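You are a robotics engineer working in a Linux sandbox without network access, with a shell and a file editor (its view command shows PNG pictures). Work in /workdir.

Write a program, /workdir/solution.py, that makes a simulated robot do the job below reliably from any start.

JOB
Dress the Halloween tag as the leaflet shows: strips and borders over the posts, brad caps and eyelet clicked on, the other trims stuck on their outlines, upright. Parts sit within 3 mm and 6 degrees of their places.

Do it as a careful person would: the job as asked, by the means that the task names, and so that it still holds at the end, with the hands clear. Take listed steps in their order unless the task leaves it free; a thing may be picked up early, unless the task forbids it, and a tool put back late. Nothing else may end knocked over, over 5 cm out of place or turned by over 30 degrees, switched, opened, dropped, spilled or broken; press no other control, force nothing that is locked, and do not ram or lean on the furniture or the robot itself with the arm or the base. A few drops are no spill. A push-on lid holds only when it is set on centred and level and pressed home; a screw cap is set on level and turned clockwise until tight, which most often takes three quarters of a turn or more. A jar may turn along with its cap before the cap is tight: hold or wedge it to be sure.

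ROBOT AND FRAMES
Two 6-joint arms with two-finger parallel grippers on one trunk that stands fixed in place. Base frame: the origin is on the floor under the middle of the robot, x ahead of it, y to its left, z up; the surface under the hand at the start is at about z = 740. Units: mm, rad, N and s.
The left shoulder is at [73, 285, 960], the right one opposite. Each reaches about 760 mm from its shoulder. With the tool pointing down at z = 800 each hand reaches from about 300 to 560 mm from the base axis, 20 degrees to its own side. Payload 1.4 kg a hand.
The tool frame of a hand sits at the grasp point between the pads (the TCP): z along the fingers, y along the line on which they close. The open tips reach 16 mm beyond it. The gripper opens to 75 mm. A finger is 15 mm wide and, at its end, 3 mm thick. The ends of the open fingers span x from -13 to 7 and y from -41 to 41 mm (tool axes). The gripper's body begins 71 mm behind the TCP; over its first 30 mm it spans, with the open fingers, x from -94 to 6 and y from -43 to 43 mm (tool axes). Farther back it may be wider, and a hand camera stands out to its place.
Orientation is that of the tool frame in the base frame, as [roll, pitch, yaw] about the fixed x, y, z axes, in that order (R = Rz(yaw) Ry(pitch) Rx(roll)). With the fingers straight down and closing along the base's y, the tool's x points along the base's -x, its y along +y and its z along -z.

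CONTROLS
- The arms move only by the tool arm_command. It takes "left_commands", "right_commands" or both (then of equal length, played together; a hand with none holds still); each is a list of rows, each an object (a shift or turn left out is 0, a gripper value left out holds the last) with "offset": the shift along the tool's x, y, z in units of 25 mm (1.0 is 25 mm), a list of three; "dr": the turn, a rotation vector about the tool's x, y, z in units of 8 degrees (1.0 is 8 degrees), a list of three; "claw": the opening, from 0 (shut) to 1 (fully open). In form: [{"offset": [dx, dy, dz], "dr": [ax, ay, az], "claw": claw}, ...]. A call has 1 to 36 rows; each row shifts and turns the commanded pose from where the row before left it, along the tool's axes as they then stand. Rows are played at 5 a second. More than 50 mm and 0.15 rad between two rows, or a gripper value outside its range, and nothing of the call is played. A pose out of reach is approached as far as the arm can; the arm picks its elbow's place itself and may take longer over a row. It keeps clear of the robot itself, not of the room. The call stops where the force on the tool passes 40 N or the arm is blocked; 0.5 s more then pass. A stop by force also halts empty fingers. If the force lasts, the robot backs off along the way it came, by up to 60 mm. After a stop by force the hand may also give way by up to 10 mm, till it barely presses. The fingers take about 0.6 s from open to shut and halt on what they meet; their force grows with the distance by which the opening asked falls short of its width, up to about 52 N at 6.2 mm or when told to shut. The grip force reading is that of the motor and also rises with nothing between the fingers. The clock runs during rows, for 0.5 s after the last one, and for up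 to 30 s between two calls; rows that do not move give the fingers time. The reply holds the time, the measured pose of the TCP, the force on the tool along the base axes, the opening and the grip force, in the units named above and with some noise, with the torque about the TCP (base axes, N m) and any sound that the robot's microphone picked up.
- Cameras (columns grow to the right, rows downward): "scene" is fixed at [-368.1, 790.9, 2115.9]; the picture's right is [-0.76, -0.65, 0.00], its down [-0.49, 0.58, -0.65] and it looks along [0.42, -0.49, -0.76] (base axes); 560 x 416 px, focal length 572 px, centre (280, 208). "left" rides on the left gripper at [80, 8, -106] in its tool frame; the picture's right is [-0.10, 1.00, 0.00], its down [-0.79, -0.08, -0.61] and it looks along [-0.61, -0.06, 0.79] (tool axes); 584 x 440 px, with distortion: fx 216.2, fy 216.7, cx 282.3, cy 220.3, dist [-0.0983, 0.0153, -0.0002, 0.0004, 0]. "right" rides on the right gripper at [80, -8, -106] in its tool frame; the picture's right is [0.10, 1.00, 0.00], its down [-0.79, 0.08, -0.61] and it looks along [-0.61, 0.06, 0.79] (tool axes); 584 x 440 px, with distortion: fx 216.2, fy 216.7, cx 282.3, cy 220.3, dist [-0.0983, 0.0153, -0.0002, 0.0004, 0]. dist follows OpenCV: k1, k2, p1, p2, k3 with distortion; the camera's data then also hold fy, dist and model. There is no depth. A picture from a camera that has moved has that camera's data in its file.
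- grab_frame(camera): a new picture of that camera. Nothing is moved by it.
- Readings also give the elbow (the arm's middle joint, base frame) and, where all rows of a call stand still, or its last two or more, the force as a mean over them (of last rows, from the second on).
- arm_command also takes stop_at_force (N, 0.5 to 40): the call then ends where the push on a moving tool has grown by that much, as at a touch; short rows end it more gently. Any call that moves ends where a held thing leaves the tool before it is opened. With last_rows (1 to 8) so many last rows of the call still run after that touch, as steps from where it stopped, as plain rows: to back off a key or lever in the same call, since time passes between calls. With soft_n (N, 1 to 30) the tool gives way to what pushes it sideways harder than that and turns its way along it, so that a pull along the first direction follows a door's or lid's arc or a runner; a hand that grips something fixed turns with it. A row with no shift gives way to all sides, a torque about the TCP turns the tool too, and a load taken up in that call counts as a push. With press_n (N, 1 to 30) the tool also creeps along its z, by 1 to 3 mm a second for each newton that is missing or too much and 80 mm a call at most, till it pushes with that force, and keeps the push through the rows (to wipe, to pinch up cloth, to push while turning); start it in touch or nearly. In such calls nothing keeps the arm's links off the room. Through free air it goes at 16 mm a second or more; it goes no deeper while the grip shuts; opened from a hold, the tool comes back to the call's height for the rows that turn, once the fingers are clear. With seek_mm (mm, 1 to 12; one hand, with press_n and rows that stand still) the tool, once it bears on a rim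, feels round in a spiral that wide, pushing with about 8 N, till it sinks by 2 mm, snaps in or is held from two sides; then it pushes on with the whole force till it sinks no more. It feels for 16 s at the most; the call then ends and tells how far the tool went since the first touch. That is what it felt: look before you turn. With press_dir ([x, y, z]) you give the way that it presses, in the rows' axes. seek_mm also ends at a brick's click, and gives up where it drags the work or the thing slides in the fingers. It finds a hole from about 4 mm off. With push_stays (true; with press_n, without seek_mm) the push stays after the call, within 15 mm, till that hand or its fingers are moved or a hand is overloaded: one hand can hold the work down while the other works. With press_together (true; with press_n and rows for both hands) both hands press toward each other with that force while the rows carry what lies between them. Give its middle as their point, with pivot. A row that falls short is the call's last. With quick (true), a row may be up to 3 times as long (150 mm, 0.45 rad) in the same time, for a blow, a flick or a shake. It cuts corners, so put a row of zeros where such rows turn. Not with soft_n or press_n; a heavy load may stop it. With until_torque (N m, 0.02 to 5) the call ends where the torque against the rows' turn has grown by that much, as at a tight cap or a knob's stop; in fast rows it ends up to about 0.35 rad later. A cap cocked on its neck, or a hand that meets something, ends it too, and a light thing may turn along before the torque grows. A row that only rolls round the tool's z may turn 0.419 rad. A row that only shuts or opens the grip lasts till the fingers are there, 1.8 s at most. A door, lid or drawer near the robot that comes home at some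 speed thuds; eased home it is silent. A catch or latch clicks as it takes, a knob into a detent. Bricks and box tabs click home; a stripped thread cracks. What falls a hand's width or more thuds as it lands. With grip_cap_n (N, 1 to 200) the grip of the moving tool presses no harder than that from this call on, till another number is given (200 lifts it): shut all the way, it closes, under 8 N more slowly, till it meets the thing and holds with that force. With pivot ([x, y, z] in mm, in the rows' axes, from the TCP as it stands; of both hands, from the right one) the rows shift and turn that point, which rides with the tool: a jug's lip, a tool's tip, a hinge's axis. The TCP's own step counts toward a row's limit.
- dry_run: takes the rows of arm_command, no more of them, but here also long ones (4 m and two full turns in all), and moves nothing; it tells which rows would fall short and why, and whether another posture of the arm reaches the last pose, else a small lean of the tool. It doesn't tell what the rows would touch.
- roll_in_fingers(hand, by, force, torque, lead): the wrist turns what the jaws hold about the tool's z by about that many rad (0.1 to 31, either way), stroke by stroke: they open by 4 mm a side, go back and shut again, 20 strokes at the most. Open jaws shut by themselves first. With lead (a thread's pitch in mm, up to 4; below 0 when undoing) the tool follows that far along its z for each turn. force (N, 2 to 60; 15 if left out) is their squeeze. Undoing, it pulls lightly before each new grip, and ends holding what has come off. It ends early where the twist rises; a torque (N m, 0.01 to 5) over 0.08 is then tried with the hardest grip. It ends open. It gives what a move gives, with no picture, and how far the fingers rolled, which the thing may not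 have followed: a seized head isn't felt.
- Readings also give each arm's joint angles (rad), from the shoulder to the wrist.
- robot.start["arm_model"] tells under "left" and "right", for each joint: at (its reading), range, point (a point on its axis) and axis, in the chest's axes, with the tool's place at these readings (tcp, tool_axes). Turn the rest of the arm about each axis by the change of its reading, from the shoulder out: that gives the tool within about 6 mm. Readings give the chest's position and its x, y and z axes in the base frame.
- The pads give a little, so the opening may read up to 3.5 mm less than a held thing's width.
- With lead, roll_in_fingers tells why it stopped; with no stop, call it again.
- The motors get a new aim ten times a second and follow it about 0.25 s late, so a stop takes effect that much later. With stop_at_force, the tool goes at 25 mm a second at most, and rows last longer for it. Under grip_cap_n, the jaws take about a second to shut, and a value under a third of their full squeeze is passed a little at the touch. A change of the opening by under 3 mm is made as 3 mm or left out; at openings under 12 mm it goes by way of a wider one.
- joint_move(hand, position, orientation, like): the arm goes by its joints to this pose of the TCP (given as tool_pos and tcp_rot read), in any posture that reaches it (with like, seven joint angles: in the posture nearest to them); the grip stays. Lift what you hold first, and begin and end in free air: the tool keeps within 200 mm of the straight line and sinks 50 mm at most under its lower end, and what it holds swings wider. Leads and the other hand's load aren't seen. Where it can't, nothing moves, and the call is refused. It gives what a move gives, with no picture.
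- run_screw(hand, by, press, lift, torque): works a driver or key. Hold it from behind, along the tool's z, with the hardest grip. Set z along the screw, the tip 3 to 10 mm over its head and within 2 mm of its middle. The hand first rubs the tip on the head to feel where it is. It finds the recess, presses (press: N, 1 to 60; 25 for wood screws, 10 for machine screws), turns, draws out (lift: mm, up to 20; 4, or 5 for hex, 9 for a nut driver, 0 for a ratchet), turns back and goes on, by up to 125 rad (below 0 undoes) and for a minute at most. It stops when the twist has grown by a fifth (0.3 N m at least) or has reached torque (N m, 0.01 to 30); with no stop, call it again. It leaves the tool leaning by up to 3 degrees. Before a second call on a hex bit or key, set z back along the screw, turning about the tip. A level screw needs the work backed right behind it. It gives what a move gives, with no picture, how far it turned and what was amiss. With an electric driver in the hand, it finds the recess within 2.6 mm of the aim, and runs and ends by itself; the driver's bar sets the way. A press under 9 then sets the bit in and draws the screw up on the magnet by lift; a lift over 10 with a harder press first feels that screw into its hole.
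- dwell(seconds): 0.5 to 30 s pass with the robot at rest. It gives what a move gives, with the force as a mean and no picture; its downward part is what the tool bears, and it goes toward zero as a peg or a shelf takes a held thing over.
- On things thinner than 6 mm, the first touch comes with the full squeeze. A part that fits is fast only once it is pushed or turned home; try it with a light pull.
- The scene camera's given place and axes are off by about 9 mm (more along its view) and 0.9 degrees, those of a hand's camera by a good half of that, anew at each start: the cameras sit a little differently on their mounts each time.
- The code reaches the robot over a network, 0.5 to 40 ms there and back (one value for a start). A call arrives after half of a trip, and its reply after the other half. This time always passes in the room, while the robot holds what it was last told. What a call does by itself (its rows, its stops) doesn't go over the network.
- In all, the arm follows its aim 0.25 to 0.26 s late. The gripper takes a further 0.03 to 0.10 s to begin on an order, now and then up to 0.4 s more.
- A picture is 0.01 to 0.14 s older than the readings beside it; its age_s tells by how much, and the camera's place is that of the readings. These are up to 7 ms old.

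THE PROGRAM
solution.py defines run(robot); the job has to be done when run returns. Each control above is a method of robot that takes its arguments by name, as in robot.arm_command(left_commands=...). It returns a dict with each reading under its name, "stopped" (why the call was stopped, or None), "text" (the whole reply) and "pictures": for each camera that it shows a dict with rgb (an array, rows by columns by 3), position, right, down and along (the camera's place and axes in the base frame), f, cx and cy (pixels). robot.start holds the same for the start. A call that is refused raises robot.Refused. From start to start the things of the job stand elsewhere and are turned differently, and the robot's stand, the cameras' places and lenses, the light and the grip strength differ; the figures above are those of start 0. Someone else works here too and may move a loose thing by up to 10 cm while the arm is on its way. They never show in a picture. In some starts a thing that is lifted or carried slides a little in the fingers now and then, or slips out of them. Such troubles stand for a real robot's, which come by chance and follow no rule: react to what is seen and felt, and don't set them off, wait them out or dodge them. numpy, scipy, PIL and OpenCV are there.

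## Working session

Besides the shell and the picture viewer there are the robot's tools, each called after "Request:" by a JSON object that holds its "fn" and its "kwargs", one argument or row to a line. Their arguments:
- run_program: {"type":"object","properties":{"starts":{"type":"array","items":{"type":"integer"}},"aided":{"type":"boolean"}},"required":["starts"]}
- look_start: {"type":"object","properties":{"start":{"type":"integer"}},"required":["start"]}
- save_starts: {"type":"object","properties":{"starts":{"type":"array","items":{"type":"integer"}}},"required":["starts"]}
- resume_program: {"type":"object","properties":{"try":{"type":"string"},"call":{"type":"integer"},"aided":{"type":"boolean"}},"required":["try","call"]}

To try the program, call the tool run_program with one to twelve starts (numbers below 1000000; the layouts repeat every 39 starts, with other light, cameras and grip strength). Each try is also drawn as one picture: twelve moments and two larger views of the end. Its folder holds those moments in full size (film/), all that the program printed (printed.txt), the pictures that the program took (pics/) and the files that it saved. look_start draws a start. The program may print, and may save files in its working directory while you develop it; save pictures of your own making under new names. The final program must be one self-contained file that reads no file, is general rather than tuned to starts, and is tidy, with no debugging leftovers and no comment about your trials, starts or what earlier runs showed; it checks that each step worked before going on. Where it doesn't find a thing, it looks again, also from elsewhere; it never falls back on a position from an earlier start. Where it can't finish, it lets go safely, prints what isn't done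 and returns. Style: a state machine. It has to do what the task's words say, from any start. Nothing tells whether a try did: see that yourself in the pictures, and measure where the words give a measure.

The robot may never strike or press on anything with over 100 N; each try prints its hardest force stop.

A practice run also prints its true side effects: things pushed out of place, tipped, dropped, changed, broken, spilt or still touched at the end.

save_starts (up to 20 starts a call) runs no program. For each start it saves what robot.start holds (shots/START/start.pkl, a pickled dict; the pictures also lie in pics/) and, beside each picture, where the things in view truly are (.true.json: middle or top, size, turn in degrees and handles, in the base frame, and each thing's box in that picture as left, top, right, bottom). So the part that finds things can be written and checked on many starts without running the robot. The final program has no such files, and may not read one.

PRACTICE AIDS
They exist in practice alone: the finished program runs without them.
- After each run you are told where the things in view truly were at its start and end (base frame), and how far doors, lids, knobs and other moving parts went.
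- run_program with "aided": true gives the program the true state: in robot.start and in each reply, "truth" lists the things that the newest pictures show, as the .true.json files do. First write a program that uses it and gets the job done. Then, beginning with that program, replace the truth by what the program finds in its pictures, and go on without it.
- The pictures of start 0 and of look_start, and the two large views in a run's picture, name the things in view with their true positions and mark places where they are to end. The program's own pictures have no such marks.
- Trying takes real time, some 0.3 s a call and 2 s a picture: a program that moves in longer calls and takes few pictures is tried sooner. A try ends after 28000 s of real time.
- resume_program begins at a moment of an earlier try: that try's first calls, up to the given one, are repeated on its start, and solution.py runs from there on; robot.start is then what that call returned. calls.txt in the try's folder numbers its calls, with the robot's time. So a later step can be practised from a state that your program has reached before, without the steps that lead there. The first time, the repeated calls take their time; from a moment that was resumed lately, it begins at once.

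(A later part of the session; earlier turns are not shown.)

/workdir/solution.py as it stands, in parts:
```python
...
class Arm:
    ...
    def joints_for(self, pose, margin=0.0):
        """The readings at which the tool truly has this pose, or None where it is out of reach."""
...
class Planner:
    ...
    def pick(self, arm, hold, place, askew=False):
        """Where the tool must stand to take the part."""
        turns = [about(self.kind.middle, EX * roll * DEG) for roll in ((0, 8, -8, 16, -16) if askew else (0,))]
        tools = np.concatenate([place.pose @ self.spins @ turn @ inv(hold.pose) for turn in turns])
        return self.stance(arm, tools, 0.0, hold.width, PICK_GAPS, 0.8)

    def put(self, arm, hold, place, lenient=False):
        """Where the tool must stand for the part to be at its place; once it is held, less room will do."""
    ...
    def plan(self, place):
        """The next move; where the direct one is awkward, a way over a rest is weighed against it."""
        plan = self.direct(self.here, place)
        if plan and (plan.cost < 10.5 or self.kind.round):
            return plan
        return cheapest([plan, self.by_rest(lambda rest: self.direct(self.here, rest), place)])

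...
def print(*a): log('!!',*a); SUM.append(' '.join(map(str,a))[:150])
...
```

```bash
cd /workdir; sed -n 1,216p src/b_kit.py | cut -c1-200
```

```text
# ---------------------------------------------------------------- the kit

TABLE_Z, BOARD_Z, STAND_Z = -13.0, -5.0, 3.0        # heights in the tag's frame
BOARD, TABLE_FRONT = box(-180, 150, -330, 330), -228.0

# Tints: the change of log colour (r, g, b) from outside a patch to inside it.
LIGHT, DARK = np.array([1, 1, 1]) / 3, np.array([-1, -1, -1]) / 3
GOLD, ORANGE, RED = np.array([0, 0.6, -0.6]), np.array([0.7, -0.3, -0.4]), np.array([1.0, 0, 0])
PURPLE, GREEN = np.array([0, -0.8, 0.8]), np.array([-1.0, 1.0, 0])
CREAM, GREY = np.array([0, 0.5, 0.5]), np.array([-0.5, -0.9, 1.4])
# Hues: log r/g and log g/b, less those of the board.
GOLD_HUE, ORANGE_HUE, PURPLE_HUE, GREEN_HUE = HUES = (0.04, 0.8), (0.35, 0.38), (0.1, -0.75), (-0.47, 0.42)
NO_PROBES = np.zeros((0, 14))


def probe_rows(points, along, outward, tint, width=0.0, room=99.0):
    """Probes: place, direction along and out of the edge, tint, width (lines only), free room beside it."""
    return np.c_[points, along, outward, np.tile(np.r_[tint, width, room], (len(points), 1))]


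def edge(outline, z, tint, pitch=2.0, **kind):
    """Probes round a closed outline at height z."""
    outline = np.asarray(outline, np.float32)
    if cv2.contourArea(outline, oriented=True) < 0:
        outline = outline[::-1]
    outline = at_height(np.r_[outline, outline[:1]], z)
    sides = np.diff(outline, axis=0)
    run = np.r_[0, np.cumsum(np.linalg.norm(sides, axis=1))]
    count = max(6, round(run[-1] / pitch))
    marks = (np.arange(count) + 0.5) / count * run[-1]
    points = np.stack([np.interp(marks, run, outline[:, k]) for k in range(3)], 1)
    along = unit(sides)[np.searchsorted(run, marks) - 1]
    return probe_rows(points, along, np.cross(along, EZ), tint, **kind)


def dots(centres, size, room):
    points = at_height(centres, 0)
    return np.concatenate([probe_rows(points, np.tile(a, (len(points), 1)), np.tile(b, (len(points), 1)),
                                      LIGHT, size, room) for a, b in ((EX, EY), (EY, EX))])


class Shape:
    """What a thing looks like.

    marks, beneath: edges on its top and on its underside; rim: the top edge of a wall that reaches
    down to the foot; solids: convex bodies that are known by their outline.
    """

    def __init__(self, marks=(), rim=(), beneath=(), solids=(), contrast=0.15, facing_up=True, foot=0.0):
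        self.marks, self.rim, self.beneath = (np.concatenate([NO_PROBES, *rows]) for rows in (marks, rim, beneath))
        self.solids, self.contrast, self.facing_up, self.foot = solids, contrast, facing_up, foot


@dataclass(eq=False)
class Kind:
    """A sort of part.  Its own frame lies at the middle of its underside, x toward the tag's top."""
    name: str
    shape: Shape
    outline: np.ndarray
    height: float
    grips: list = field(default_factory=list)       # x, y, heading of the closing line (degrees), width
    hue: tuple = None                               # its strongest colour
    bodies: list = None                             # the room that it takes, as convex bodies
    wall: tuple = None                              # the heights between which the pads can hold it
    tips: float = 2.0                               # how far the fingertips stay above its underside
    squeeze: float = 15.0                           # N
    anchors: np.ndarray = None                      # the points that must meet their place: holes, stem or corners

    def __post_init__(self):
        self.bodies = self.bodies or [Solid(prism(self.outline, 0, self.height))]
        self.corners = np.concatenate([body.corners for body in self.bodies])
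        self.radius = float(np.linalg.norm(self.outline, axis=1).max())
        self.round = not self.grips
        self.middle = EZ * self.height / 2
        self.wall = self.wall or (0, self.height)
        if self.anchors is None:
            self.anchors = np.zeros((1, 3)) if self.round else at_height(ring(self.radius * 0.7, 4), 0)

    def filling(self):
        """Points all through the part."""
        axes = [np.arange(low, high, 2.0) for low, high in zip(self.corners.min(0), self.corners.max(0))]
        grid = np.stack(np.meshgrid(*axes), -1).reshape(-1, 3)
        return np.concatenate([self.corners, *(grid[body.depth(grid) < 0.01] for body in self.bodies)])


TAG_OUTLINE = mirrored(120, 36, 96, 60, -120, 60)
POSTS, POST_HEIGHT, EYELET_HOLE = pairs(76, 50, 76, -50, -100, 50, -100, -50), 11.5, (104, 0)
STARS = np.array([(11 * i, 11 * j + 5.5 * (i % 2)) for i in range(-10, 11) for j in range(-5, 6 - i % 2)])
STARS = STARS[STARS[:, 0] + abs(STARS[:, 1]) < 150]
PLAQUE = mirrored(14.1, 0, 11.9, 17.5, 0, 15.0, -11.9, 17.5, -14.1, 0)
BOTTLE = mirrored(17.4, 6, 15.7, 10.2, 11.5, 11.8, -3.5, 11.8, -7.6, 10.2, -9.3, 6, -9.8, 3, -15.5, 3, -16.2, 5,
                  -17.6, 5)[:, ::-1]
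TAG_LINES = [box(7, 59, -37.1, 37.1), PLAQUE + (-20, 20.5), BOTTLE + (-20, -20.5),
             *(ring(11.1, 32, (-59, y)) for y in (28, 0, -28))]
TAG = Shape([*(edge(line, 0, LIGHT, 4, width=1.0, room=12) for line in TAG_LINES), dots(STARS, 3.0, 4.5)],
            [edge(TAG_OUTLINE, 0, DARK, 6)], contrast=0.07, foot=BOARD_Z)
TAG_BODY = Shape([edge(TAG_OUTLINE, 0, DARK, 6)], contrast=0.12)


def holes(*centres):
    return [edge(ring(2.85, 16, centre), 3, DARK, 1.5, room=4) for centre in centres]


def strip_kind():
    outline = box(-102, 102, -7, 7)
    ends = edge(outline, 3, ORANGE, 1.5)
    shape = Shape(holes((88, 0), (-88, 0)), [edge(outline, 3, ORANGE, 4), ends[abs(ends[:, 0]) > 101]], contrast=0.1)
    return Kind("strip", shape, outline, 3, [(x, 0, 90, 14) for x in (0, -25, 25)], ORANGE_HUE, tips=-0.7,
                anchors=np.array([88 * EX, -88 * EX]))


def bone_kind():
    bone = union(pairs(-4.3, 7.6, 0.1, 8.8, 4.3, -7.6, -0.1, -8.8),
                 *(ring(2.9, 24, np.multiply(centre, side)) for centre in ((-0.5, 8.7), (-3.7, 7.8)) for side in (1, -1)))
    outline = union(box(-7.5, 7.5, -60, 60), *(ring(5, 24, (x, y * 8.9)) for x in (-5, 5) for y in range(-4, 5)))
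    shape = Shape([*(edge(bone + (0, y), 3, LIGHT, room=4) for y in (27, 0, -27)), *holes((0, 50), (0, -50))],
                  [edge(outline, 3, -RED, 2.5)])
    return Kind("bone border", shape, outline, 3, [(0, y, 0, 20) for y in (0, 18, -18, 31, -31)], PURPLE_HUE, tips=-1.0,
                anchors=np.array([50 * EY, -50 * EY]))


def pumpkin_kind():
    wide = mirrored(4.2, 0, 3.6, 5.8, 0.3, 9.3, -4, 10.6, -8, 9.7, -11.2, 6.6, -12.3, 0)
    tall = mirrored(7.4, 0, 7.1, 4, 4, 7, -2, 8.4, -7, 7.6, -11, 4.7, -12.3, 0)
    outline = np.r_[pairs(15.3, -29, 13.7, 15, 10.5, 36), mirrored(6.6, 38, 6.6, 60, -9.2, 60, -9.2, 40, -14.3, 40)]
    rim = edge(outline, 3, -RED, 2.5)
    bodies = np.concatenate([edge(body + (0, y), 3, RED, room=5)
                             for body, y in ((wide, 28.6), (tall, 9.5), (wide, -9.4), (tall, -28.7))])
    clear = (abs(bodies[:, 7]) < 0.8) | (abs(bodies[:, 1]) > 35)
    eyes = [edge(ring(1, 12) * (2.6, 1.5) + (-0.1, y), 3, -RED, room=3) for y in (12.5, 6.4, -25.6, -31.6)]
    shape = Shape([bodies[clear], *eyes, *holes((0, 50), (0, -50))], [rim[abs(rim[:, 1]) > 41]])
    return Kind("pumpkin border", shape, outline, 3, [(0, y, 0, 29) for y in (9, -29)], ORANGE_HUE, tips=-1.0,
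                anchors=np.array([50 * EY, -50 * EY]))


def cat_kind():
    cat = pairs(7.8, -13.2, 5.2, -16.3, 5.3, -20, 7.8, -23.3, 0, -23.8, -3.4, -22, -7, -25, -12, -26.2, -17.7, -25.3,
                -18, -27.3, -21.1, -27.3, -21.1, -11.2, -17.7, -11.2, -17.4, -12.7, -12, -11.8, -7, -13, -3.5, -15.4, 0, -12.8)
    moon = pairs(21, 22.3, 21, 26.5, 18, 30.6, 13, 32.2, 8, 30.7, 5, 26.5, 4.7, 23, 5.8, 20, 8.3, 17.4, 7.8, 22, 10, 25.3,
                 14, 26.7, 18, 25.6)
    outline = box(-27, 27, -38, 38)
    shape = Shape([edge(cat, 5, DARK, 1.5), edge(moon, 5, LIGHT, 3, room=4), edge(box(-24.6, 24.6, -35.4, 35.4), 5, -ORANGE, 4)],
                  [edge(outline, 5, ORANGE, 4)], contrast=0.1)
    return Kind("cat picture", shape, outline, 5, [(0, y, 0, 54) for y in (0, 14, -14, 26, -26)], ORANGE_HUE, tips=1.5)


def bat_kind():
    outline = mirrored(6, 2.7, 3.3, 3, 3.3, 6, 5.5, 9, -0.5, 17.5, -1, 12.7, -4.5, 10.2, -3.3, 7.3, -5.7, 4.2, -6.1, 0)
    shape = Shape(rim=[edge(outline, 7, DARK, 1.2)], contrast=0.25, foot=2.5)
    return Kind("bat", shape, outline, 7, [(0, 0, 0, 12), (0, 0, 90, 35)])


def label_kind(name, face, tint, grips, hue=None):
    outline = face * (np.ptp(face, axis=0) + 1.8) / np.ptp(face, axis=0)
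    return Kind(name, Shape([edge(face, 7, tint, 1.5)], contrast=0.25), outline, 7, grips, hue)


def rosette_kind(name, tint, hue):
    shape = Shape([edge(ring(4.55), 12, CREAM, 1.2, room=6)], solids=[Solid(lathe((11.6, 3), (11.6, 10.5)), tint)])
    return Kind(name, shape, ring(11.6), 13, hue=hue, wall=(3, 11), tips=3.5,
                bodies=[Solid(lathe((8.5, 0), (11.6, 3), (11.6, 10.5), (4.5, 13)))])


def cap_kind():
    body = Solid(lathe((7.8, 0), (7.8, 7.5), (6.3, 10.1), (3.5, 11.5), (0.1, 12)), GOLD)
    shape = Shape(beneath=[edge(ring(2.9), 0, DARK, 1.2, room=4)], solids=[body])
    return Kind("brad cap", shape, ring(8), 12, hue=GOLD_HUE, bodies=[body], wall=(0, 9), tips=2.5, squeeze=30)


def eyelet_kind():
    solids = [Solid(lathe((8.8, 0), (8.8, 8)), GOLD), Solid(lathe((3.3, -4.5), (4.3, -3.3), (4.3, 0)), GOLD),
              Solid(lathe((2.6, 8.5), (9.3, 25)), GREY)]
    bodies = [*solids[:2], Solid(lathe((2.6, 8.5), (8.4, 25)))]
    return Kind("eyelet", Shape(solids=solids), ring(9), 8, hue=GOLD_HUE, bodies=bodies, tips=0.8, squeeze=25,
                anchors=np.array([-4.5 * EZ]))


STRIP, BONES, PUMPKINS, CAT, BAT = strip_kind(), bone_kind(), pumpkin_kind(), cat_kind(), bat_kind()
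POISON = label_kind("poison label", PLAQUE, LIGHT, [(0, 0, 0, 30), (0, 0, 90, 36)])
VENOM = label_kind("venom label", BOTTLE, np.array([0, 1.0, 0]), [(0, 4, 0, 25), (0, 0, 90, 37)], GREEN_HUE)
ROSETTES = [rosette_kind("orange rosette", ORANGE, ORANGE_HUE), rosette_kind("purple rosette", PURPLE, PURPLE_HUE),
            rosette_kind("green rosette", GREEN, GREEN_HUE)]
CAP, EYELET = cap_kind(), eyelet_kind()
TWO_FACED = (STRIP, BONES, POISON)      # these look much the same when turned half round

# The hand, in the tool's frame, with y counted from a finger's inner face.
TIP, TIP_HALF_WIDTH = 14.8, 7.0
FINGER_EDGE = np.array([(6.5, 22.9, -50.0), (6.6, 15.6, -32.5), (6.4, 7.5, -13.0), (6.4, 5.1, 0.3), (6.5, 2.6, 14.0),
                        (5.3, 0.4, 14.9), (-4.4, 0.0, 14.1), (-17.1, 0.1, 0.4), (-30.1, 1.0, -14.2), (-43.4, 1.9, -28.8)])
FINGER_CUTS = np.array([(TIP, -7, 7, 0, 3), (8, -12, 7, 0, 4), (0, -18, 7, 0, 5.3), (-13, -32, 7, 0.5, 8),
                        (-32, -60, 7, 1, 16), (-43, -92, 8, 2, 21), (-66, -92, 11, 3, 24)])     # z, x range, y range
FINGER_SOLIDS = [[Solid(np.concatenate([at_height(box(*cut[1:]) * (1, side), cut[0]) for cut in cuts]))
                  for cuts in (FINGER_CUTS[:4], FINGER_CUTS[3:])] for side in (1, -1)]
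HAND_BODY = Solid(prism(box(-94, 11, -45, 45), -190, -64))
CAMERA_BODY = Solid(prism(box(66, 102, -24, 24), -138, -97))


def finger_shape(gap):
    """The outlines that the two fingers show to their own camera."""
    groups = []
    for side in (1, -1):
        corners = (FINGER_EDGE + EY * gap / 2) * (1, side, 1)
        for a, b in zip(corners, corners[1:]):
            count = 2 + int(norm(b - a) / 3.5)
            points = a + (b - a) * (np.arange(count)[:, None] + 0.5) / count
            along = np.tile(unit(b - a), (count, 1))
            groups.append(probe_rows(points, along, -side * unit(np.cross(along, points - (80, 0, -106))), DARK))
    return Shape(groups, contrast=0.25, facing_up=False)


def hand_blockers(tool, gap):
    return [(HAND_BODY, tool)] + [(solid, tool @ frame(EY * side * gap / 2))
                                  for side, solids in zip((1, -1), FINGER_SOLIDS) for solid in solids]
```

```bash
cd /workdir; sed -n 91,120p runs/037_start9/trace.txt | cut -c1-200; echo; sed -n 114,139p runs/037_start3/trace.txt | cut -c1-200; cat tools/g1.py
```

```text
[114 t141 r213 c15] APPROACH bone border left at [ 32.7 265.9  15.6] -90/44/10 gap 34 cost 14.2 to POSTS [76.  0.  3.]
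   look #117 l tag=0.64/89 d[-0.4 -0.8 -1. ] tool [ 31.8 258.9  42.1] -90/22/10
     confirm True bone border [ 35.2 231.6   2.9] lean 0 yaw 0 TRUE-est [-0.2 -1.6 -0.4] yaw -90 tilt 0
[117 t153 r227 c20] GRIP 
   look #120 l tag=0.69/113 d[-0.3 -0.1 -1.1] tool [ 32.8 265.9  39.2] -90/43/10
     fit bone border 0.75/0.67/169 moved [ 0.4  2.7 -0.5] -> [ 35.6 234.3   2.5] lean 0.1 yaw -0.1
     steer 0: [0.9 1.9] -> [0.9 1.9]
     steer 4: [0.4 2.1] -> [0.5 1.5]
   look #127 l tag=0.82/67 d[0.3 0.1 0.4] tool [ 33.1 269.   17.4] -90/43/10
     fit bone border 0.68/0.60/136 moved [ 0.3  1.2 -0.5] -> [ 35.9 235.5   2.4] lean 0.1 yaw 0.0
     steer 1: [2.5 1.7] -> [0.7 0.1]
   call 130 [] stopped in row 3 (left hand): the held thing left the tool; the commanded pose is now the measured one
!! Setback in grip: stopped in row 3 (left hand): the held thing left the tool; the commanded pose is now the measured one
[130 t174 r250 c21] RECOVER 
[133 t178 r253 c21] CHOOSE 
[133 t178 r253 c21] SEARCH 
   look #136 l tag=0.65/96 d[ 0.3  0.8 -0.2] tool [ 18.6 279.3  51.8] -68/20/0
[136 t182 r258 c21] CHOOSE 
!! No bone border is in reach; looking again.
   look #139 l tag=0.97/173 d[0.1 0.4 0.1] tool [  3.5 213.   53.1] 22/20/0
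     confirm True bone border [ 48.1 228.4  -0.2] lean 26 yaw 1 TRUE-est [ 0.2  0.6 -0.2] yaw -90 tilt 26
[139 t200 r286 c34] CHOOSE 
!! No bone border is in reach; looking again.
   look #142 l tag=0.78/183 d[-0.5 -1.1  0.2] tool [  9.7 256.4  51.5] -39/20/0
     confirm True bone border [ 47.2 231.   -0.4] lean 27 yaw -0 TRUE-est [ 1.1 -2.   0.1] yaw -90 tilt 26
[142 t216 r313 c47] CHOOSE 
!! DEV skip bone border
!! No pumpkin border is in reach; looking again.
   look #145 l tag=None tool [ 48.4 210.6  50.4] 22/35/0
     confirm True pumpkin border [100.2 228.9   2.8] lean 0 yaw -0 TRUE-est [-0.2  1.1 -0.3] yaw -90 tilt 0

[141 t180 r255 c14] APPROACH pumpkin border left at [ 96.9 238.5  14.9] -90/0/13 gap 35 cost 11.1 to POSTS [-100.    0.    3.]
   look #145 l tag=None tool [ 97.2 236.3  36.2] -90/0/13
     confirm True pumpkin border [101.3 231.6   2.8] lean 1 yaw 0 TRUE-est [-1.3 -1.6 -0.3] yaw -90 tilt 0
[145 t193 r272 c18] CHOOSE 
!! No pumpkin border is in reach; looking again.
   look #149 l tag=None tool [ 48.3 189.5  47.2] 37/20/0
     confirm True pumpkin border [101.3 232.6   3.2] lean 1 yaw 1 TRUE-est [-1.3 -2.6 -0.7] yaw -90 tilt 0
[149 t209 r292 c21] CHOOSE 
[149 t209 r294 c23] APPROACH pumpkin border left at [ 98.  241.   15.1] -89/0/13 gap 35 cost 11.0 to POSTS [-100.    0.    3.]
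   look #152 l tag=None tool [ 95.9 239.9  37.3] -90/-1/13
     confirm True pumpkin border [101.8 231.1   3.2] lean 1 yaw -0 TRUE-est [-1.7 -1.1 -0.7] yaw -90 tilt 0
[152 t218 r304 c24] GRIP 
     steer 0: [0.7 0.6] -> [0.7 0.6]
     steer 4: [1.7 0.7] -> [0.9 0.5]
   look #159 l tag=None tool [ 98.8 237.9  15.4] -91/-1/14
     fit pumpkin border 0.88/0.88/152 moved [-0.1 -1.7  0. ] -> [101.7 229.3   3.2] lean 0.7 yaw -0.1
     steer 0: [0.6 0.5] -> [0.6 0.5]
   call 160 [] stopped in row 3 (left hand): the held thing left the tool; the commanded pose is now the measured one
!! Setback in grip: stopped in row 3 (left hand): the held thing left the tool; the commanded pose is now the measured one
[160 t229 r317 c24] RECOVER 
[163 t232 r321 c24] CHOOSE 
[163 t232 r323 c26] APPROACH pumpkin border left at [ 98.5 239.5  15.1] -90/0/14 gap 35 cost 12.9 to POSTS [-100.    0.    3.]
   look #166 l tag=None tool [ 98.3 238.7  37.2] -90/-1/14
     confirm True pumpkin border [111.2 231.2   3. ] lean 0 yaw -1 TRUE-est [-1.2 -1.2 -0.5] yaw -91 tilt 0
[166 t238 r333 c31] CHOOSE 
!! DEV skip pumpkin border
exec(open('/workdir/tools/lib.py').read()); from lay import LAY,ORG
class Rb:
    def __init__(s,n): s.start=pickle.load(open(f'/workdir/shots/{n}/start.pkl','rb'))
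def setup(n):
    rb=Rb(0); arms=[Arm(rb,'right'),Arm(rb,'left')]
    for a in arms: a.from_base=inv(frame(ORG[n])); a.parked=True
    B=Bench(); B.items=[Item(k,flat(x,y,3)) for k,x,y in STANDS]; G=B.ground()
    ros=sorted([t for t in LAY[n] if 'ros' in t['name']],key=lambda t:-t['centre'][1])
    for t in LAY[n]:
        c=np.array(t['centre'])-ORG[n]; lean=t['tilt']
        if 'ros' in t['name']:
            k=ROSETTES[[r is t for r in ros].index(True)]; st=min(((20,-170),(20,-230),(20,-290)),key=lambda s:norm(c[:2]-s)); d=c[:2]-st
            h=(0 if d[0]>0 else math.pi) if abs(d[0])>abs(d[1]) else math.pi/2*np.sign(d[1]); mid=6.5
        elif 'cap' in t['name']: k=CAP; h=math.pi; mid=6
        elif 'eye' in t['name']: k=EYELET; h=t['yaw']*DEG; mid=11
        else: continue
        R=tipped(lean,h); pose=frame(c-R@EZ*mid,R); pose[2,3]-=G.over(carry(pose,k.filling)); B.items.append(Item(k,pose))
    return arms,B
def ytr(T):
    y=T[:3,1]; roll=math.asin(y[2]); yaw=math.atan2(-y[0],y[1]); M=(spin(2,yaw)@spin(0,roll)).T@T[:3,:3]; return '%d/%d/%d'%(round(yaw/DEG),round(math.atan2(M[0,2],-M[2,2])/DEG),round(roll/DEG))
if __name__=='__main__':
  V=len(sys.argv)>2
  for n in eval(sys.argv[1]):
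    arms,B=setup(n); out=[]; t0=time.time(); slow=0
    for place in leaflet():
        for k in range(4):
            t1=time.time(); plan=None
            for it in sorted(B.loose(place.kind),key=lambda i:norm(i.middle-place.pose[:3,3])):
                P=Planner(arms,B,it); plan=P.plan(place)
                if plan: break
            slow=max(slow,time.time()-t1)
            if not plan: out.append('FAIL:'+place.kind.name); break
            put=P.put(plan.arm,plan.hold,plan.place); end=put.tool@plan.hold.pose
            txt='%s %s c%.1f %s>%s'%(place.kind.name[:4],plan.arm.side[0],plan.cost,ytr(plan.pick.tool),ytr(put.tool))
            if V: print(txt,'gaps',plan.pick.gap-plan.hold.width,put.gap-plan.hold.width,'costs %.1f %.1f %.1f'%(plan.hold.cost,plan.pick.cost,put.cost),'mid in tool',carry(plan.hold.pose,EZ*np.mean(place.kind.wall)),'end',end[:3,3],'lean %.0f'%(lean_of(end)/DEG),'t %.1f'%(time.time()-t1))
            it.pose=plan.place.pose
            if plan.place is place:
                it.placed=True
                if plan.cost>9: out.append(txt)
                break
            out.append('via(%d,%d,%d) '%(*it.pose[:2,3],lean_of(it.pose)/DEG)+txt)
    print(n,ORG[n][:2],'t %.0f/%.1f'%(time.time()-t0,slow),' | '.join(out),flush=True)
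```

```bash
cd /workdir; cat tools/lib.py | head -20; cat src/*.py > solution.py; cd tools; python - <<'E'
s=open('g1.py').read()
s=s.replace("if V: print(txt,'gaps'","if V: print(txt,'q3 %.2f %.2f'%(plan.arm.joints_for(plan.pick.tool)[2],plan.arm.joints_for(put.tool)[2]),'gaps'")
open('g1.py','w').write(s)
E
python g1.py "[9,3,16,12]" v | cut -c1-190
```

```text
import sys,glob,pickle,time
sys.path.insert(0,'/workdir/tools')
src=''.join(open(f).read() for f in sorted(glob.glob('/workdir/src/*.py')))
open('/workdir/tmp/_lib.py','w').write(src)
exec(compile(src,'/workdir/tmp/_lib.py','exec'))
np.set_printoptions(precision=2,suppress=True,linewidth=200)
def save(f,im): cv2.imwrite(f,np.clip(im,0,255).astype(np.uint8)[...,::-1] if im.ndim==3 else np.clip(im,0,255).astype(np.uint8))
def draw(view,items,s=3,crop=None,reach=1.5):
    im=cv2.resize(np.clip(view.rgb,0,255).astype(np.uint8),None,fx=s,fy=s,interpolation=cv2.INTER_CUBIC); allp=[]
    for shape,pose in items:
        rows=view.probes(shape,pose)
        if not len(rows): continue
        off,_,con,us=view.measure(rows,pose,reach); px=view.project(carry(pose,rows[:,:3])); allp.append(px)
        for p,o,c,u in zip(px,off,con,us):
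            col=(0,255,0) if abs(o)<.8 and c>shape.contrast*.7 else (255,0,0) if u else (0,128,255)
            cv2.circle(im,tuple(int(round(v)) for v in ((p+.5)*s-.5)*4),4,col,-1,cv2.LINE_AA,2)
    if crop is not None:
        if len(crop)==2:
            c=np.concatenate(allp).mean(0) if allp else (292,150); x0=int(np.clip(c[0]-crop[0]/2,0,584-crop[0])); y0=int(np.clip(c[1]-crop[1]/2,0,440-crop[1])); crop=(x0,y0,x0+crop[0],y0+crop[1])
        im=im[crop[1]*s:crop[3]*s,crop[0]*s:crop[2]*s].copy()
stri r c3.5 0/16/0>0/16/0 q3 1.06 0.94 gaps 14 11 costs 1.5 0.7 1.0 mid in tool [ 4.   0.  13.4] end [-12.   -50.     1.87] lean 0 t 0.1
stri l c3.9 0/22/0>0/22/0 q3 1.18 1.03 gaps 14 11 costs 2.0 0.7 0.8 mid in tool [ 4.5  0.  13.6] end [-12.    50.     1.75] lean 0 t 0.1
bone l c12.3 90/-17/-10>90/-17/-16 q3 1.20 0.71 gaps 14 4 costs 5.5 1.0 5.5 mid in tool [25.15 -0.3  20.23] end [76.    0.    7.97] lean 6 t 4.9
pump l c14.0 -90/16/13>-90/16/10 q3 0.64 1.47 gaps 6 11 costs 6.8 4.9 2.0 mid in tool [-4.53  0.73 14.03] end [-100.      0.      7.39] lean 3 t 1.4
brad l c5.9 -45/39/0>-30/39/0 q3 1.30 1.03 gaps 14.0 11.0 costs 4.3 0.6 0.6 mid in tool [ 5.5  0.  13.6] end [76. 50.  6.] lean 0 t 0.1
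brad r c5.3 15/34/0>30/34/0 q3 2.70 0.94 gaps 14.0 11.0 costs 3.6 0.6 0.8 mid in tool [ 5.5  0.  13.4] end [ 76. -50.   6.] lean 0 t 0.1
brad l c3.0 -30/0/0>15/0/0 q3 1.82 1.04 gaps 14.0 11.0 costs 1.3 0.6 0.8 mid in tool [-0.5  0.  12.8] end [-100.   50.    6.] lean 0 t 0.1
brad r c2.8 -15/0/0>30/0/0 q3 1.92 1.06 gaps 14.0 11.0 costs 1.3 0.6 0.6 mid in tool [-0.5  0.  12.8] end [-100.  -50.    6.] lean 0 t 0.0
cat  l c14.2 -90/48/0>-90/48/0 q3 1.43 0.68 gaps 14 3 costs 8.5 1.2 4.3 mid in tool [-2.87 -0.   24.4 ] end [33.  0.  0.] lean 0 t 0.3
bat l c7.6 0/44/0>0/44/0 q3 2.54 0.97 gaps 14 11 costs 5.6 0.7 0.9 mid in tool [ 6.   0.  13.8] end [ 48.7 -10.    5. ] lean 0 t 0.0
pois r c11.5 0/28/0>0/28/0 q3 0.88 1.73 gaps 14 11 costs 3.3 1.0 0.7 mid in tool [ 5.   0.  14.2] end [ -20.  -180.    -4.7] lean 0 t 0.3
pois r c6.2 90/28/0>90/28/0 q3 1.33 0.83 gaps 14 7 costs 3.3 1.0 1.6 mid in tool [ 5.   0.  14.2] end [-20.   20.5   0. ] lean 0 t 0.0
veno r c10.2 0/28/0>0/28/0 q3 0.98 1.73 gaps 14 11 costs 3.3 0.7 0.7 mid in tool [ 5.   0.  14.2] end [ -20.  -180.    -4.7] lean 0 t 0.3
veno r c5.3 -90/-8/0>-90/-8/0 q3 1.32 0.99 gaps 14 11 costs 2.2 1.0 1.8 mid in tool [-7.46 -0.   13.24] end [-20.  -20.5   0. ] lean 0 t 0.0
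oran r c3.1 15/16/0>45/16/0 q3 1.36 0.95 gaps 14.000000000000004 7.0 costs 1.3 0.6 0.8 mid in tool [ 3.5  0.  12.2] end [-59.  28.   0.] lean 0 t 0.1
purp r c2.9 0/0/0>-75/0/0 q3 1.10 1.01 gaps 14.000000000000004 11.000000000000004 costs 0.9 0.6 1.0 mid in tool [-0.5  0.  11.4] end [-59.   0.   0.] lean 0 t 0.1
gree r c3.0 0/16/0>75/16/0 q3 1.18 1.19 gaps 14.000000000000004 11.000000000000004 costs 1.3 0.6 0.8 mid in tool [ 3.5  0.  12.2] end [-59. -28.   0.] lean 0 t 0.1
eyel r c12.2 90/0/0>-30/0/0 q3 1.34 1.02 gaps 14.0 11.0 costs 0.7 0.8 0.9 mid in tool [-2.5  0.   7.2] end [-146.54   68.      4.57] lean 92 t 1.0
eyel r c9.5 150/-33/0>45/49/0 q3 1.21 1.00 gaps 14.0 7.0 costs 5.2 1.1 3.0 mid in tool [ 4.   0.  13.4] end [104.55   0.55  -0.07] lean 10 t 0.0
9 [540. -15.] t 9/4.9 bone l c12.3 90/-17/-10>90/-17/-16 | pump l c14.0 -90/16/13>-90/16/10 | cat  l c14.2 -90/48/0>-90/48/0 | via(-20,-180,0) pois r c11.5 0/28/0>0/28/0 | via(-20,-180,0) ve
stri l c4.2 0/22/0>0/22/0 q3 0.88 1.25 gaps 14 11 costs 2.0 1.1 0.8 mid in tool [ 4.5  0.  13.6] end [-12.   -50.     1.75] lean 0 t 0.0
stri l c2.8 0/8/0>0/8/0 q3 1.01 1.04 gaps 14 11 costs 1.1 0.6 0.7 mid in tool [ 3.   0.  13.2] end [-12.    50.     1.84] lean 0 t 0.0
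bone l c7.0 90/0/-7>90/0/-13 q3 1.01 0.81 gaps 14 7 costs 2.3 0.9 3.5 mid in tool [ 0.   -0.15 11.19] end [76.    0.    6.97] lean 6 t 0.6
pump l c11.6 -90/0/13>-90/0/10 q3 0.65 1.76 gaps 6 7 costs 4.5 4.8 2.1 mid in tool [-8.5   0.73 10.82] end [-100.      0.      7.39] lean 3 t 1.4
brad l c4.4 -45/28/0>-15/28/0 q3 1.59 1.05 gaps 14.0 11.0 costs 2.8 0.6 0.6 mid in tool [ 5.   0.  13.6] end [76. 50.  6.] lean 0 t 0.1
brad r c8.9 0/48/0>30/48/0 q3 2.29 0.71 gaps 14.0 11.0 costs 5.8 0.6 2.1 mid in tool [ 6.  0. 13.] end [ 76. -50.   6.] lean 0 t 0.1
brad l c5.3 -15/28/0>-15/28/0 q3 1.01 2.12 gaps 10.0 11.0 costs 2.8 1.6 0.6 mid in tool [ 5.   0.  13.6] end [-100.   50.    6.] lean 0 t 0.1
brad r c3.8 0/22/0>45/22/0 q3 2.18 1.05 gaps 14.0 11.0 costs 2.3 0.6 0.6 mid in tool [ 4.5  0.  13.8] end [-100.  -50.    6.] lean 0 t 0.0
cat  l c7.8 90/-8/0>90/-8/0 q3 1.31 0.71 gaps 14 3 costs 2.5 0.9 4.0 mid in tool [-3.   0.  14.4] end [33.  0.  0.] lean 0 t 0.1
bat l c4.8 0/22/0>0/22/0 q3 2.16 0.85 gaps 14 11 costs 2.6 0.7 1.2 mid in tool [ 4.5  0.  14.2] end [ 48.7 -10.    5. ] lean 0 t 0.0
pois r c10.7 0/39/0>45/39/0 q3 0.82 1.80 gaps 14 11 costs 4.9 1.4 0.6 mid in tool [ 6.   0.  13.8] end [-100.  -100.    -4.7] lean 0 t 0.3
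pois l c3.5 -45/8/0>-90/8/0 q3 1.22 1.11 gaps 14 7 costs 1.6 0.6 0.9 mid in tool [ 2.  0. 14.] end [-20.   20.5   0. ] lean 0 t 0.0
veno r c9.5 0/34/0>45/34/0 q3 0.97 1.69 gaps 14 11 costs 4.2 0.8 0.6 mid in tool [ 5.   0.  14.4] end [-100.  -100.    -4.7] lean 0 t 0.3
veno l c3.7 -45/8/0>-90/8/0 q3 1.25 0.98 gaps 14 11 costs 1.8 0.6 0.9 mid in tool [-1.96 -0.   14.56] end [-20.  -20.5   0. ] lean 0 t 0.0
oran l c4.5 -45/34/0>-15/34/0 q3 1.11 2.03 gaps 14.000000000000004 11.000000000000004 costs 3.0 0.6 0.6 mid in tool [ 4.5  0.  12.4] end [-59.  28.   0.] lean 0 t 0.1
purp r c5.4 0/22/0>60/43/0 q3 0.82 1.24 gaps 14.000000000000004 11.000000000000004 costs 3.0 1.4 0.7 mid in tool [ 4.5  0.  12.4] end [-59.   0.   0.] lean 0 t 0.1
gree r c4.8 15/34/0>75/34/0 q3 1.82 0.99 gaps 14.000000000000004 11.000000000000004 costs 3.0 0.6 0.9 mid in tool [ 4.5  0.  12.4] end [-59. -28.   0.] lean 0 t 0.1
eyel l c12.3 -3/0/0>-150/0/0 q3 1.48 1.52 gaps 14.0 11.0 costs 0.7 0.7 1.0 mid in tool [-2.   0.   8.2] end [-146.54 -128.      4.57] lean 92 t 0.5
eyel l c9.6 -150/-33/0>-45/49/0 q3 1.61 1.27 gaps 14.0 7.0 costs 5.2 1.1 3.0 mid in tool [ 4.   0.  13.4] end [104.55  -0.55  -0.07] lean 10 t 0.1
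3 [540. 135.] t 4/1.4 pump l c11.6 -90/0/13>-90/0/10 | via(-100,-100,0) pois r c10.7 0/39/0>45/39/0 | via(-100,-100,0) veno r c9.5 0/34/0>45/34/0 | via(-146,-128,92) eyel l c12.3 -3/0/0>-150
stri r c3.2 0/16/0>0/16/0 q3 1.20 1.15 gaps 14 11 costs 1.5 0.7 0.8 mid in tool [ 4.   0.  13.4] end [-12.   -50.     1.87] lean 0 t 0.0
stri l c4.6 0/28/0>0/28/0 q3 1.17 0.96 gaps 14 11 costs 2.6 0.8 1.0 mid in tool [ 5.   0.  13.4] end [-12.    50.     1.88] lean 0 t 0.1
bone l c14.8 -90/48/10>-90/48/16 q3 1.23 0.75 gaps 14 4 costs 8.6 1.2 4.8 mid in tool [-16.51   0.3   34.69] end [76.    0.    7.93] lean 6 t 5.3
pump l c15.8 -90/22/13>-90/22/10 q3 0.58 1.36 gaps 6 11 costs 8.0 5.5 2.0 mid in tool [-4.04  0.73 15.02] end [-100.      0.      7.39] lean 3 t 1.4
brad r c6.0 15/39/0>30/39/0 q3 1.08 0.94 gaps 14.0 11.0 costs 4.3 0.6 0.8 mid in tool [ 5.5  0.  13.6] end [76. 50.  6.] lean 0 t 0.0
brad r c4.9 0/28/0>15/28/0 q3 1.91 0.85 gaps 14.0 11.0 costs 2.8 0.6 1.2 mid in tool [ 5.   0.  13.6] end [ 76. -50.   6.] lean 0 t 0.1
brad l c19.4 -45/48/0>60/-33/0 q3 2.47 1.48 gaps 14.0 11.0 costs 4.7 0.6 3.0 mid in tool [ 1.5  0.  12.4] end [-147.75   73.9     4.77] lean 99 t 1.2
brad r c10.9 60/44/0>135/-37/0 q3 2.17 1.18 gaps 14.0 11.0 costs 3.7 0.7 3.2 mid in tool [ 0.5  0.  12.4] end [-150.     70.     -1.42] lean 9 t 0.4
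brad r c3.0 45/8/0>30/8/0 q3 1.33 1.11 gaps 14.0 11.0 costs 1.4 0.6 0.6 mid in tool [ 1.5  0.  13.6] end [-100.   50.    6.] lean 0 t 0.0
brad r c2.8 30/0/0>30/0/0 q3 1.92 1.27 gaps 14.0 11.0 costs 1.3 0.6 0.6 mid in tool [-0.5  0.  12.8] end [-100.  -50.    6.] lean 0 t 0.0
cat  r c15.0 90/48/0>90/48/0 q3 0.57 0.87 gaps 14 3 costs 7.9 3.8 3.0 mid in tool [ 6.5  0.  14. ] end [33.  0.  0.] lean 0 t 0.2
bat r c7.7 0/39/0>0/39/0 q3 0.80 1.31 gaps 14 11 costs 4.9 1.8 0.8 mid in tool [ 6.   0.  13.8] end [ 48.7 -10.    5. ] lean 0 t 0.0
pois r c10.0 0/28/0>0/28/0 q3 0.96 1.78 gaps 14 11 costs 3.3 0.7 0.7 mid in tool [ 5.   0.  14.2] end [ -30.  -130.    -4.7] lean 0 t 0.3
pois r c5.0 -90/-8/0>-90/-8/0 q3 1.40 1.04 gaps 14 7 costs 2.0 1.0 1.7 mid in tool [-3.5 -0.  13.8] end [-20.   20.5   0. ] lean 0 t 0.0
veno r c9.2 0/28/0>45/28/0 q3 0.97 1.73 gaps 14 11 costs 3.3 0.7 0.8 mid in tool [ 5.   0.  14.2] end [ -30.  -130.    -4.7] lean 0 t 0.3
veno r c4.2 -45/0/0>-90/0/0 q3 1.12 1.05 gaps 14 11 costs 1.6 0.8 1.5 mid in tool [-4.  -0.  13.4] end [-20.  -20.5   0. ] lean 0 t 0.0
oran r c3.0 0/16/0>45/16/0 q3 1.15 1.21 gaps 14.000000000000004 7.0 costs 1.3 0.6 0.7 mid in tool [ 3.5  0.  12.2] end [-59.  28.   0.] lean 0 t 0.0
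purp r c3.0 0/16/0>75/16/0 q3 1.18 1.27 gaps 14.000000000000004 11.000000000000004 costs 1.3 0.6 0.8 mid in tool [ 3.5  0.  12.2] end [-59.   0.   0.] lean 0 t 0.1
gree r c2.9 0/22/0>75/1/0 q3 1.52 0.99 gaps 14.000000000000004 11.000000000000004 costs 1.2 0.6 0.8 mid in tool [ 1.5  0.  11.4] end [-59. -28.   0.] lean 0 t 0.1
eyel r c12.3 -74/0/0>-30/0/0 q3 1.77 1.75 gaps 14.0 11.0 costs 0.7 0.9 0.8 mid in tool [-2.5  0.   7.2] end [-146.54  -72.      4.57] lean 92 t 0.6
eyel r c9.6 150/-33/0>45/49/0 q3 2.21 1.15 gaps 14.0 7.0 costs 5.2 1.2 3.0 mid in tool [ 4.   0.  13.4] end [104.55   0.55  -0.07] lean 10 t 0.0
16 [540. -65.] t 10/5.3 bone l c14.8 -90/48/10>-90/48/16 | pump l c15.8 -90/22/13>-90/22/10 | via(-147,73,90) brad l c19.4 -45/48/0>60/-33/0 | via(-150,70,0) brad r c10.9 60/44/0>135/-37/0 |
stri l c5.3 0/28/0>0/28/0 q3 0.80 1.23 gaps 14 11 costs 2.6 1.6 0.9 mid in tool [ 5.   0.  13.4] end [-12.   -50.     1.88] lean 0 t 0.1
stri l c3.2 0/16/0>0/16/0 q3 1.24 1.21 gaps 14 11 costs 1.5 0.7 0.8 mid in tool [ 4.   0.  13.4] end [-12.    50.     1.87] lean 0 t 0.0
bone l c8.3 90/-8/-7>90/-8/-13 q3 1.05 0.72 gaps 14 7 costs 2.8 0.9 4.3 mid in tool [-3.33 -0.15 11.6 ] end [76.    0.    7.04] lean 6 t 0.8
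pump l c11.5 -90/0/13>-90/0/10 q3 0.66 1.60 gaps 6 7 costs 4.5 4.7 2.1 mid in tool [-8.5   0.73 10.82] end [-100.      0.      7.39] lean 3 t 1.4
brad l c4.6 -45/28/0>-15/28/0 q3 1.93 0.92 gaps 14.0 11.0 costs 2.8 0.6 0.8 mid in tool [ 5.   0.  13.6] end [76. 50.  6.] lean 0 t 0.7
brad r c7.0 0/44/0>30/44/0 q3 2.15 0.89 gaps 14.0 11.0 costs 5.1 0.7 1.0 mid in tool [ 6.  0. 13.] end [ 76. -50.   6.] lean 0 t 0.6
brad l c4.0 -60/22/0>-30/22/0 q3 0.95 1.90 gaps 14.0 11.0 costs 2.3 0.7 0.6 mid in tool [ 4.5  0.  13.8] end [-100.   50.    6.] lean 0 t 0.1
cat  l c9.4 90/-17/0>90/-17/0 q3 1.35 0.68 gaps 14 3 costs 3.8 1.0 4.3 mid in tool [-5.  -0.  14.4] end [33.  0.  0.] lean 0 t 0.1
bat l c5.2 0/28/0>0/28/0 q3 2.31 0.92 gaps 14 11 costs 3.3 0.6 1.0 mid in tool [ 5.   0.  14.2] end [ 48.7 -10.    5. ] lean 0 t 0.0
pois r c11.7 0/34/0>45/34/0 q3 0.85 1.61 gaps 14 11 costs 4.2 1.2 0.7 mid in tool [ 5.   0.  14.4] end [ -30.  -130.    -4.7] lean 0 t 0.3
pois l c5.3 -45/28/0>-90/28/0 q3 1.06 1.22 gaps 14 7 costs 3.3 0.6 1.0 mid in tool [ 5.  -0.  14.2] end [-20.   20.5   0. ] lean 0 t 0.0
veno r c10.9 0/28/0>45/28/0 q3 0.83 1.44 gaps 14 11 costs 3.3 1.3 0.7 mid in tool [ 5.   0.  14.2] end [ -30.  -130.    -4.7] lean 0 t 0.4
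veno l c5.4 -45/28/0>-90/28/0 q3 1.10 1.13 gaps 14 11 costs 3.5 0.6 1.0 mid in tool [ 1.47 -0.   16.08] end [-20.  -20.5   0. ] lean 0 t 0.0
oran r c4.6 0/34/0>45/34/0 q3 1.34 1.09 gaps 14.000000000000004 11.000000000000004 costs 3.0 0.7 0.6 mid in tool [ 4.5  0.  12.4] end [-59.  28.   0.] lean 0 t 0.0
purp r c4.3 15/28/0>75/28/0 q3 1.77 0.89 gaps 14.000000000000004 11.000000000000004 costs 2.3 0.6 1.1 mid in tool [ 4.5  0.  12.2] end [-59.   0.   0.] lean 0 t 0.1
gree r c3.8 15/22/0>60/22/0 q3 1.56 0.92 gaps 14.000000000000004 7.0 costs 1.8 0.6 1.1 mid in tool [ 3.5  0.  12.6] end [-59. -28.   0.] lean 0 t 0.0
eyel r c12.0 -26/8/0>30/8/0 q3 2.08 1.30 gaps 14.0 11.0 costs 0.6 0.8 0.7 mid in tool [-2.   0.   8.4] end [-146.54  -68.      4.57] lean 92 t 0.4
eyel l c9.6 -150/-33/0>-45/49/0 q3 1.66 1.20 gaps 14.0 7.0 costs 5.2 1.1 3.0 mid in tool [ 4.   0.  13.4] end [104.55  -0.55  -0.07] lean 10 t 0.1
12 [540.  85.] t 5/1.4 pump l c11.5 -90/0/13>-90/0/10 | FAIL:brad cap | cat  l c9.4 90/-17/0>90/-17/0 | via(-30,-130,0) pois r c11.7 0/34/0>45/34/0 | via(-30,-130,0) veno r c10.9 0/28/0>45/2
```

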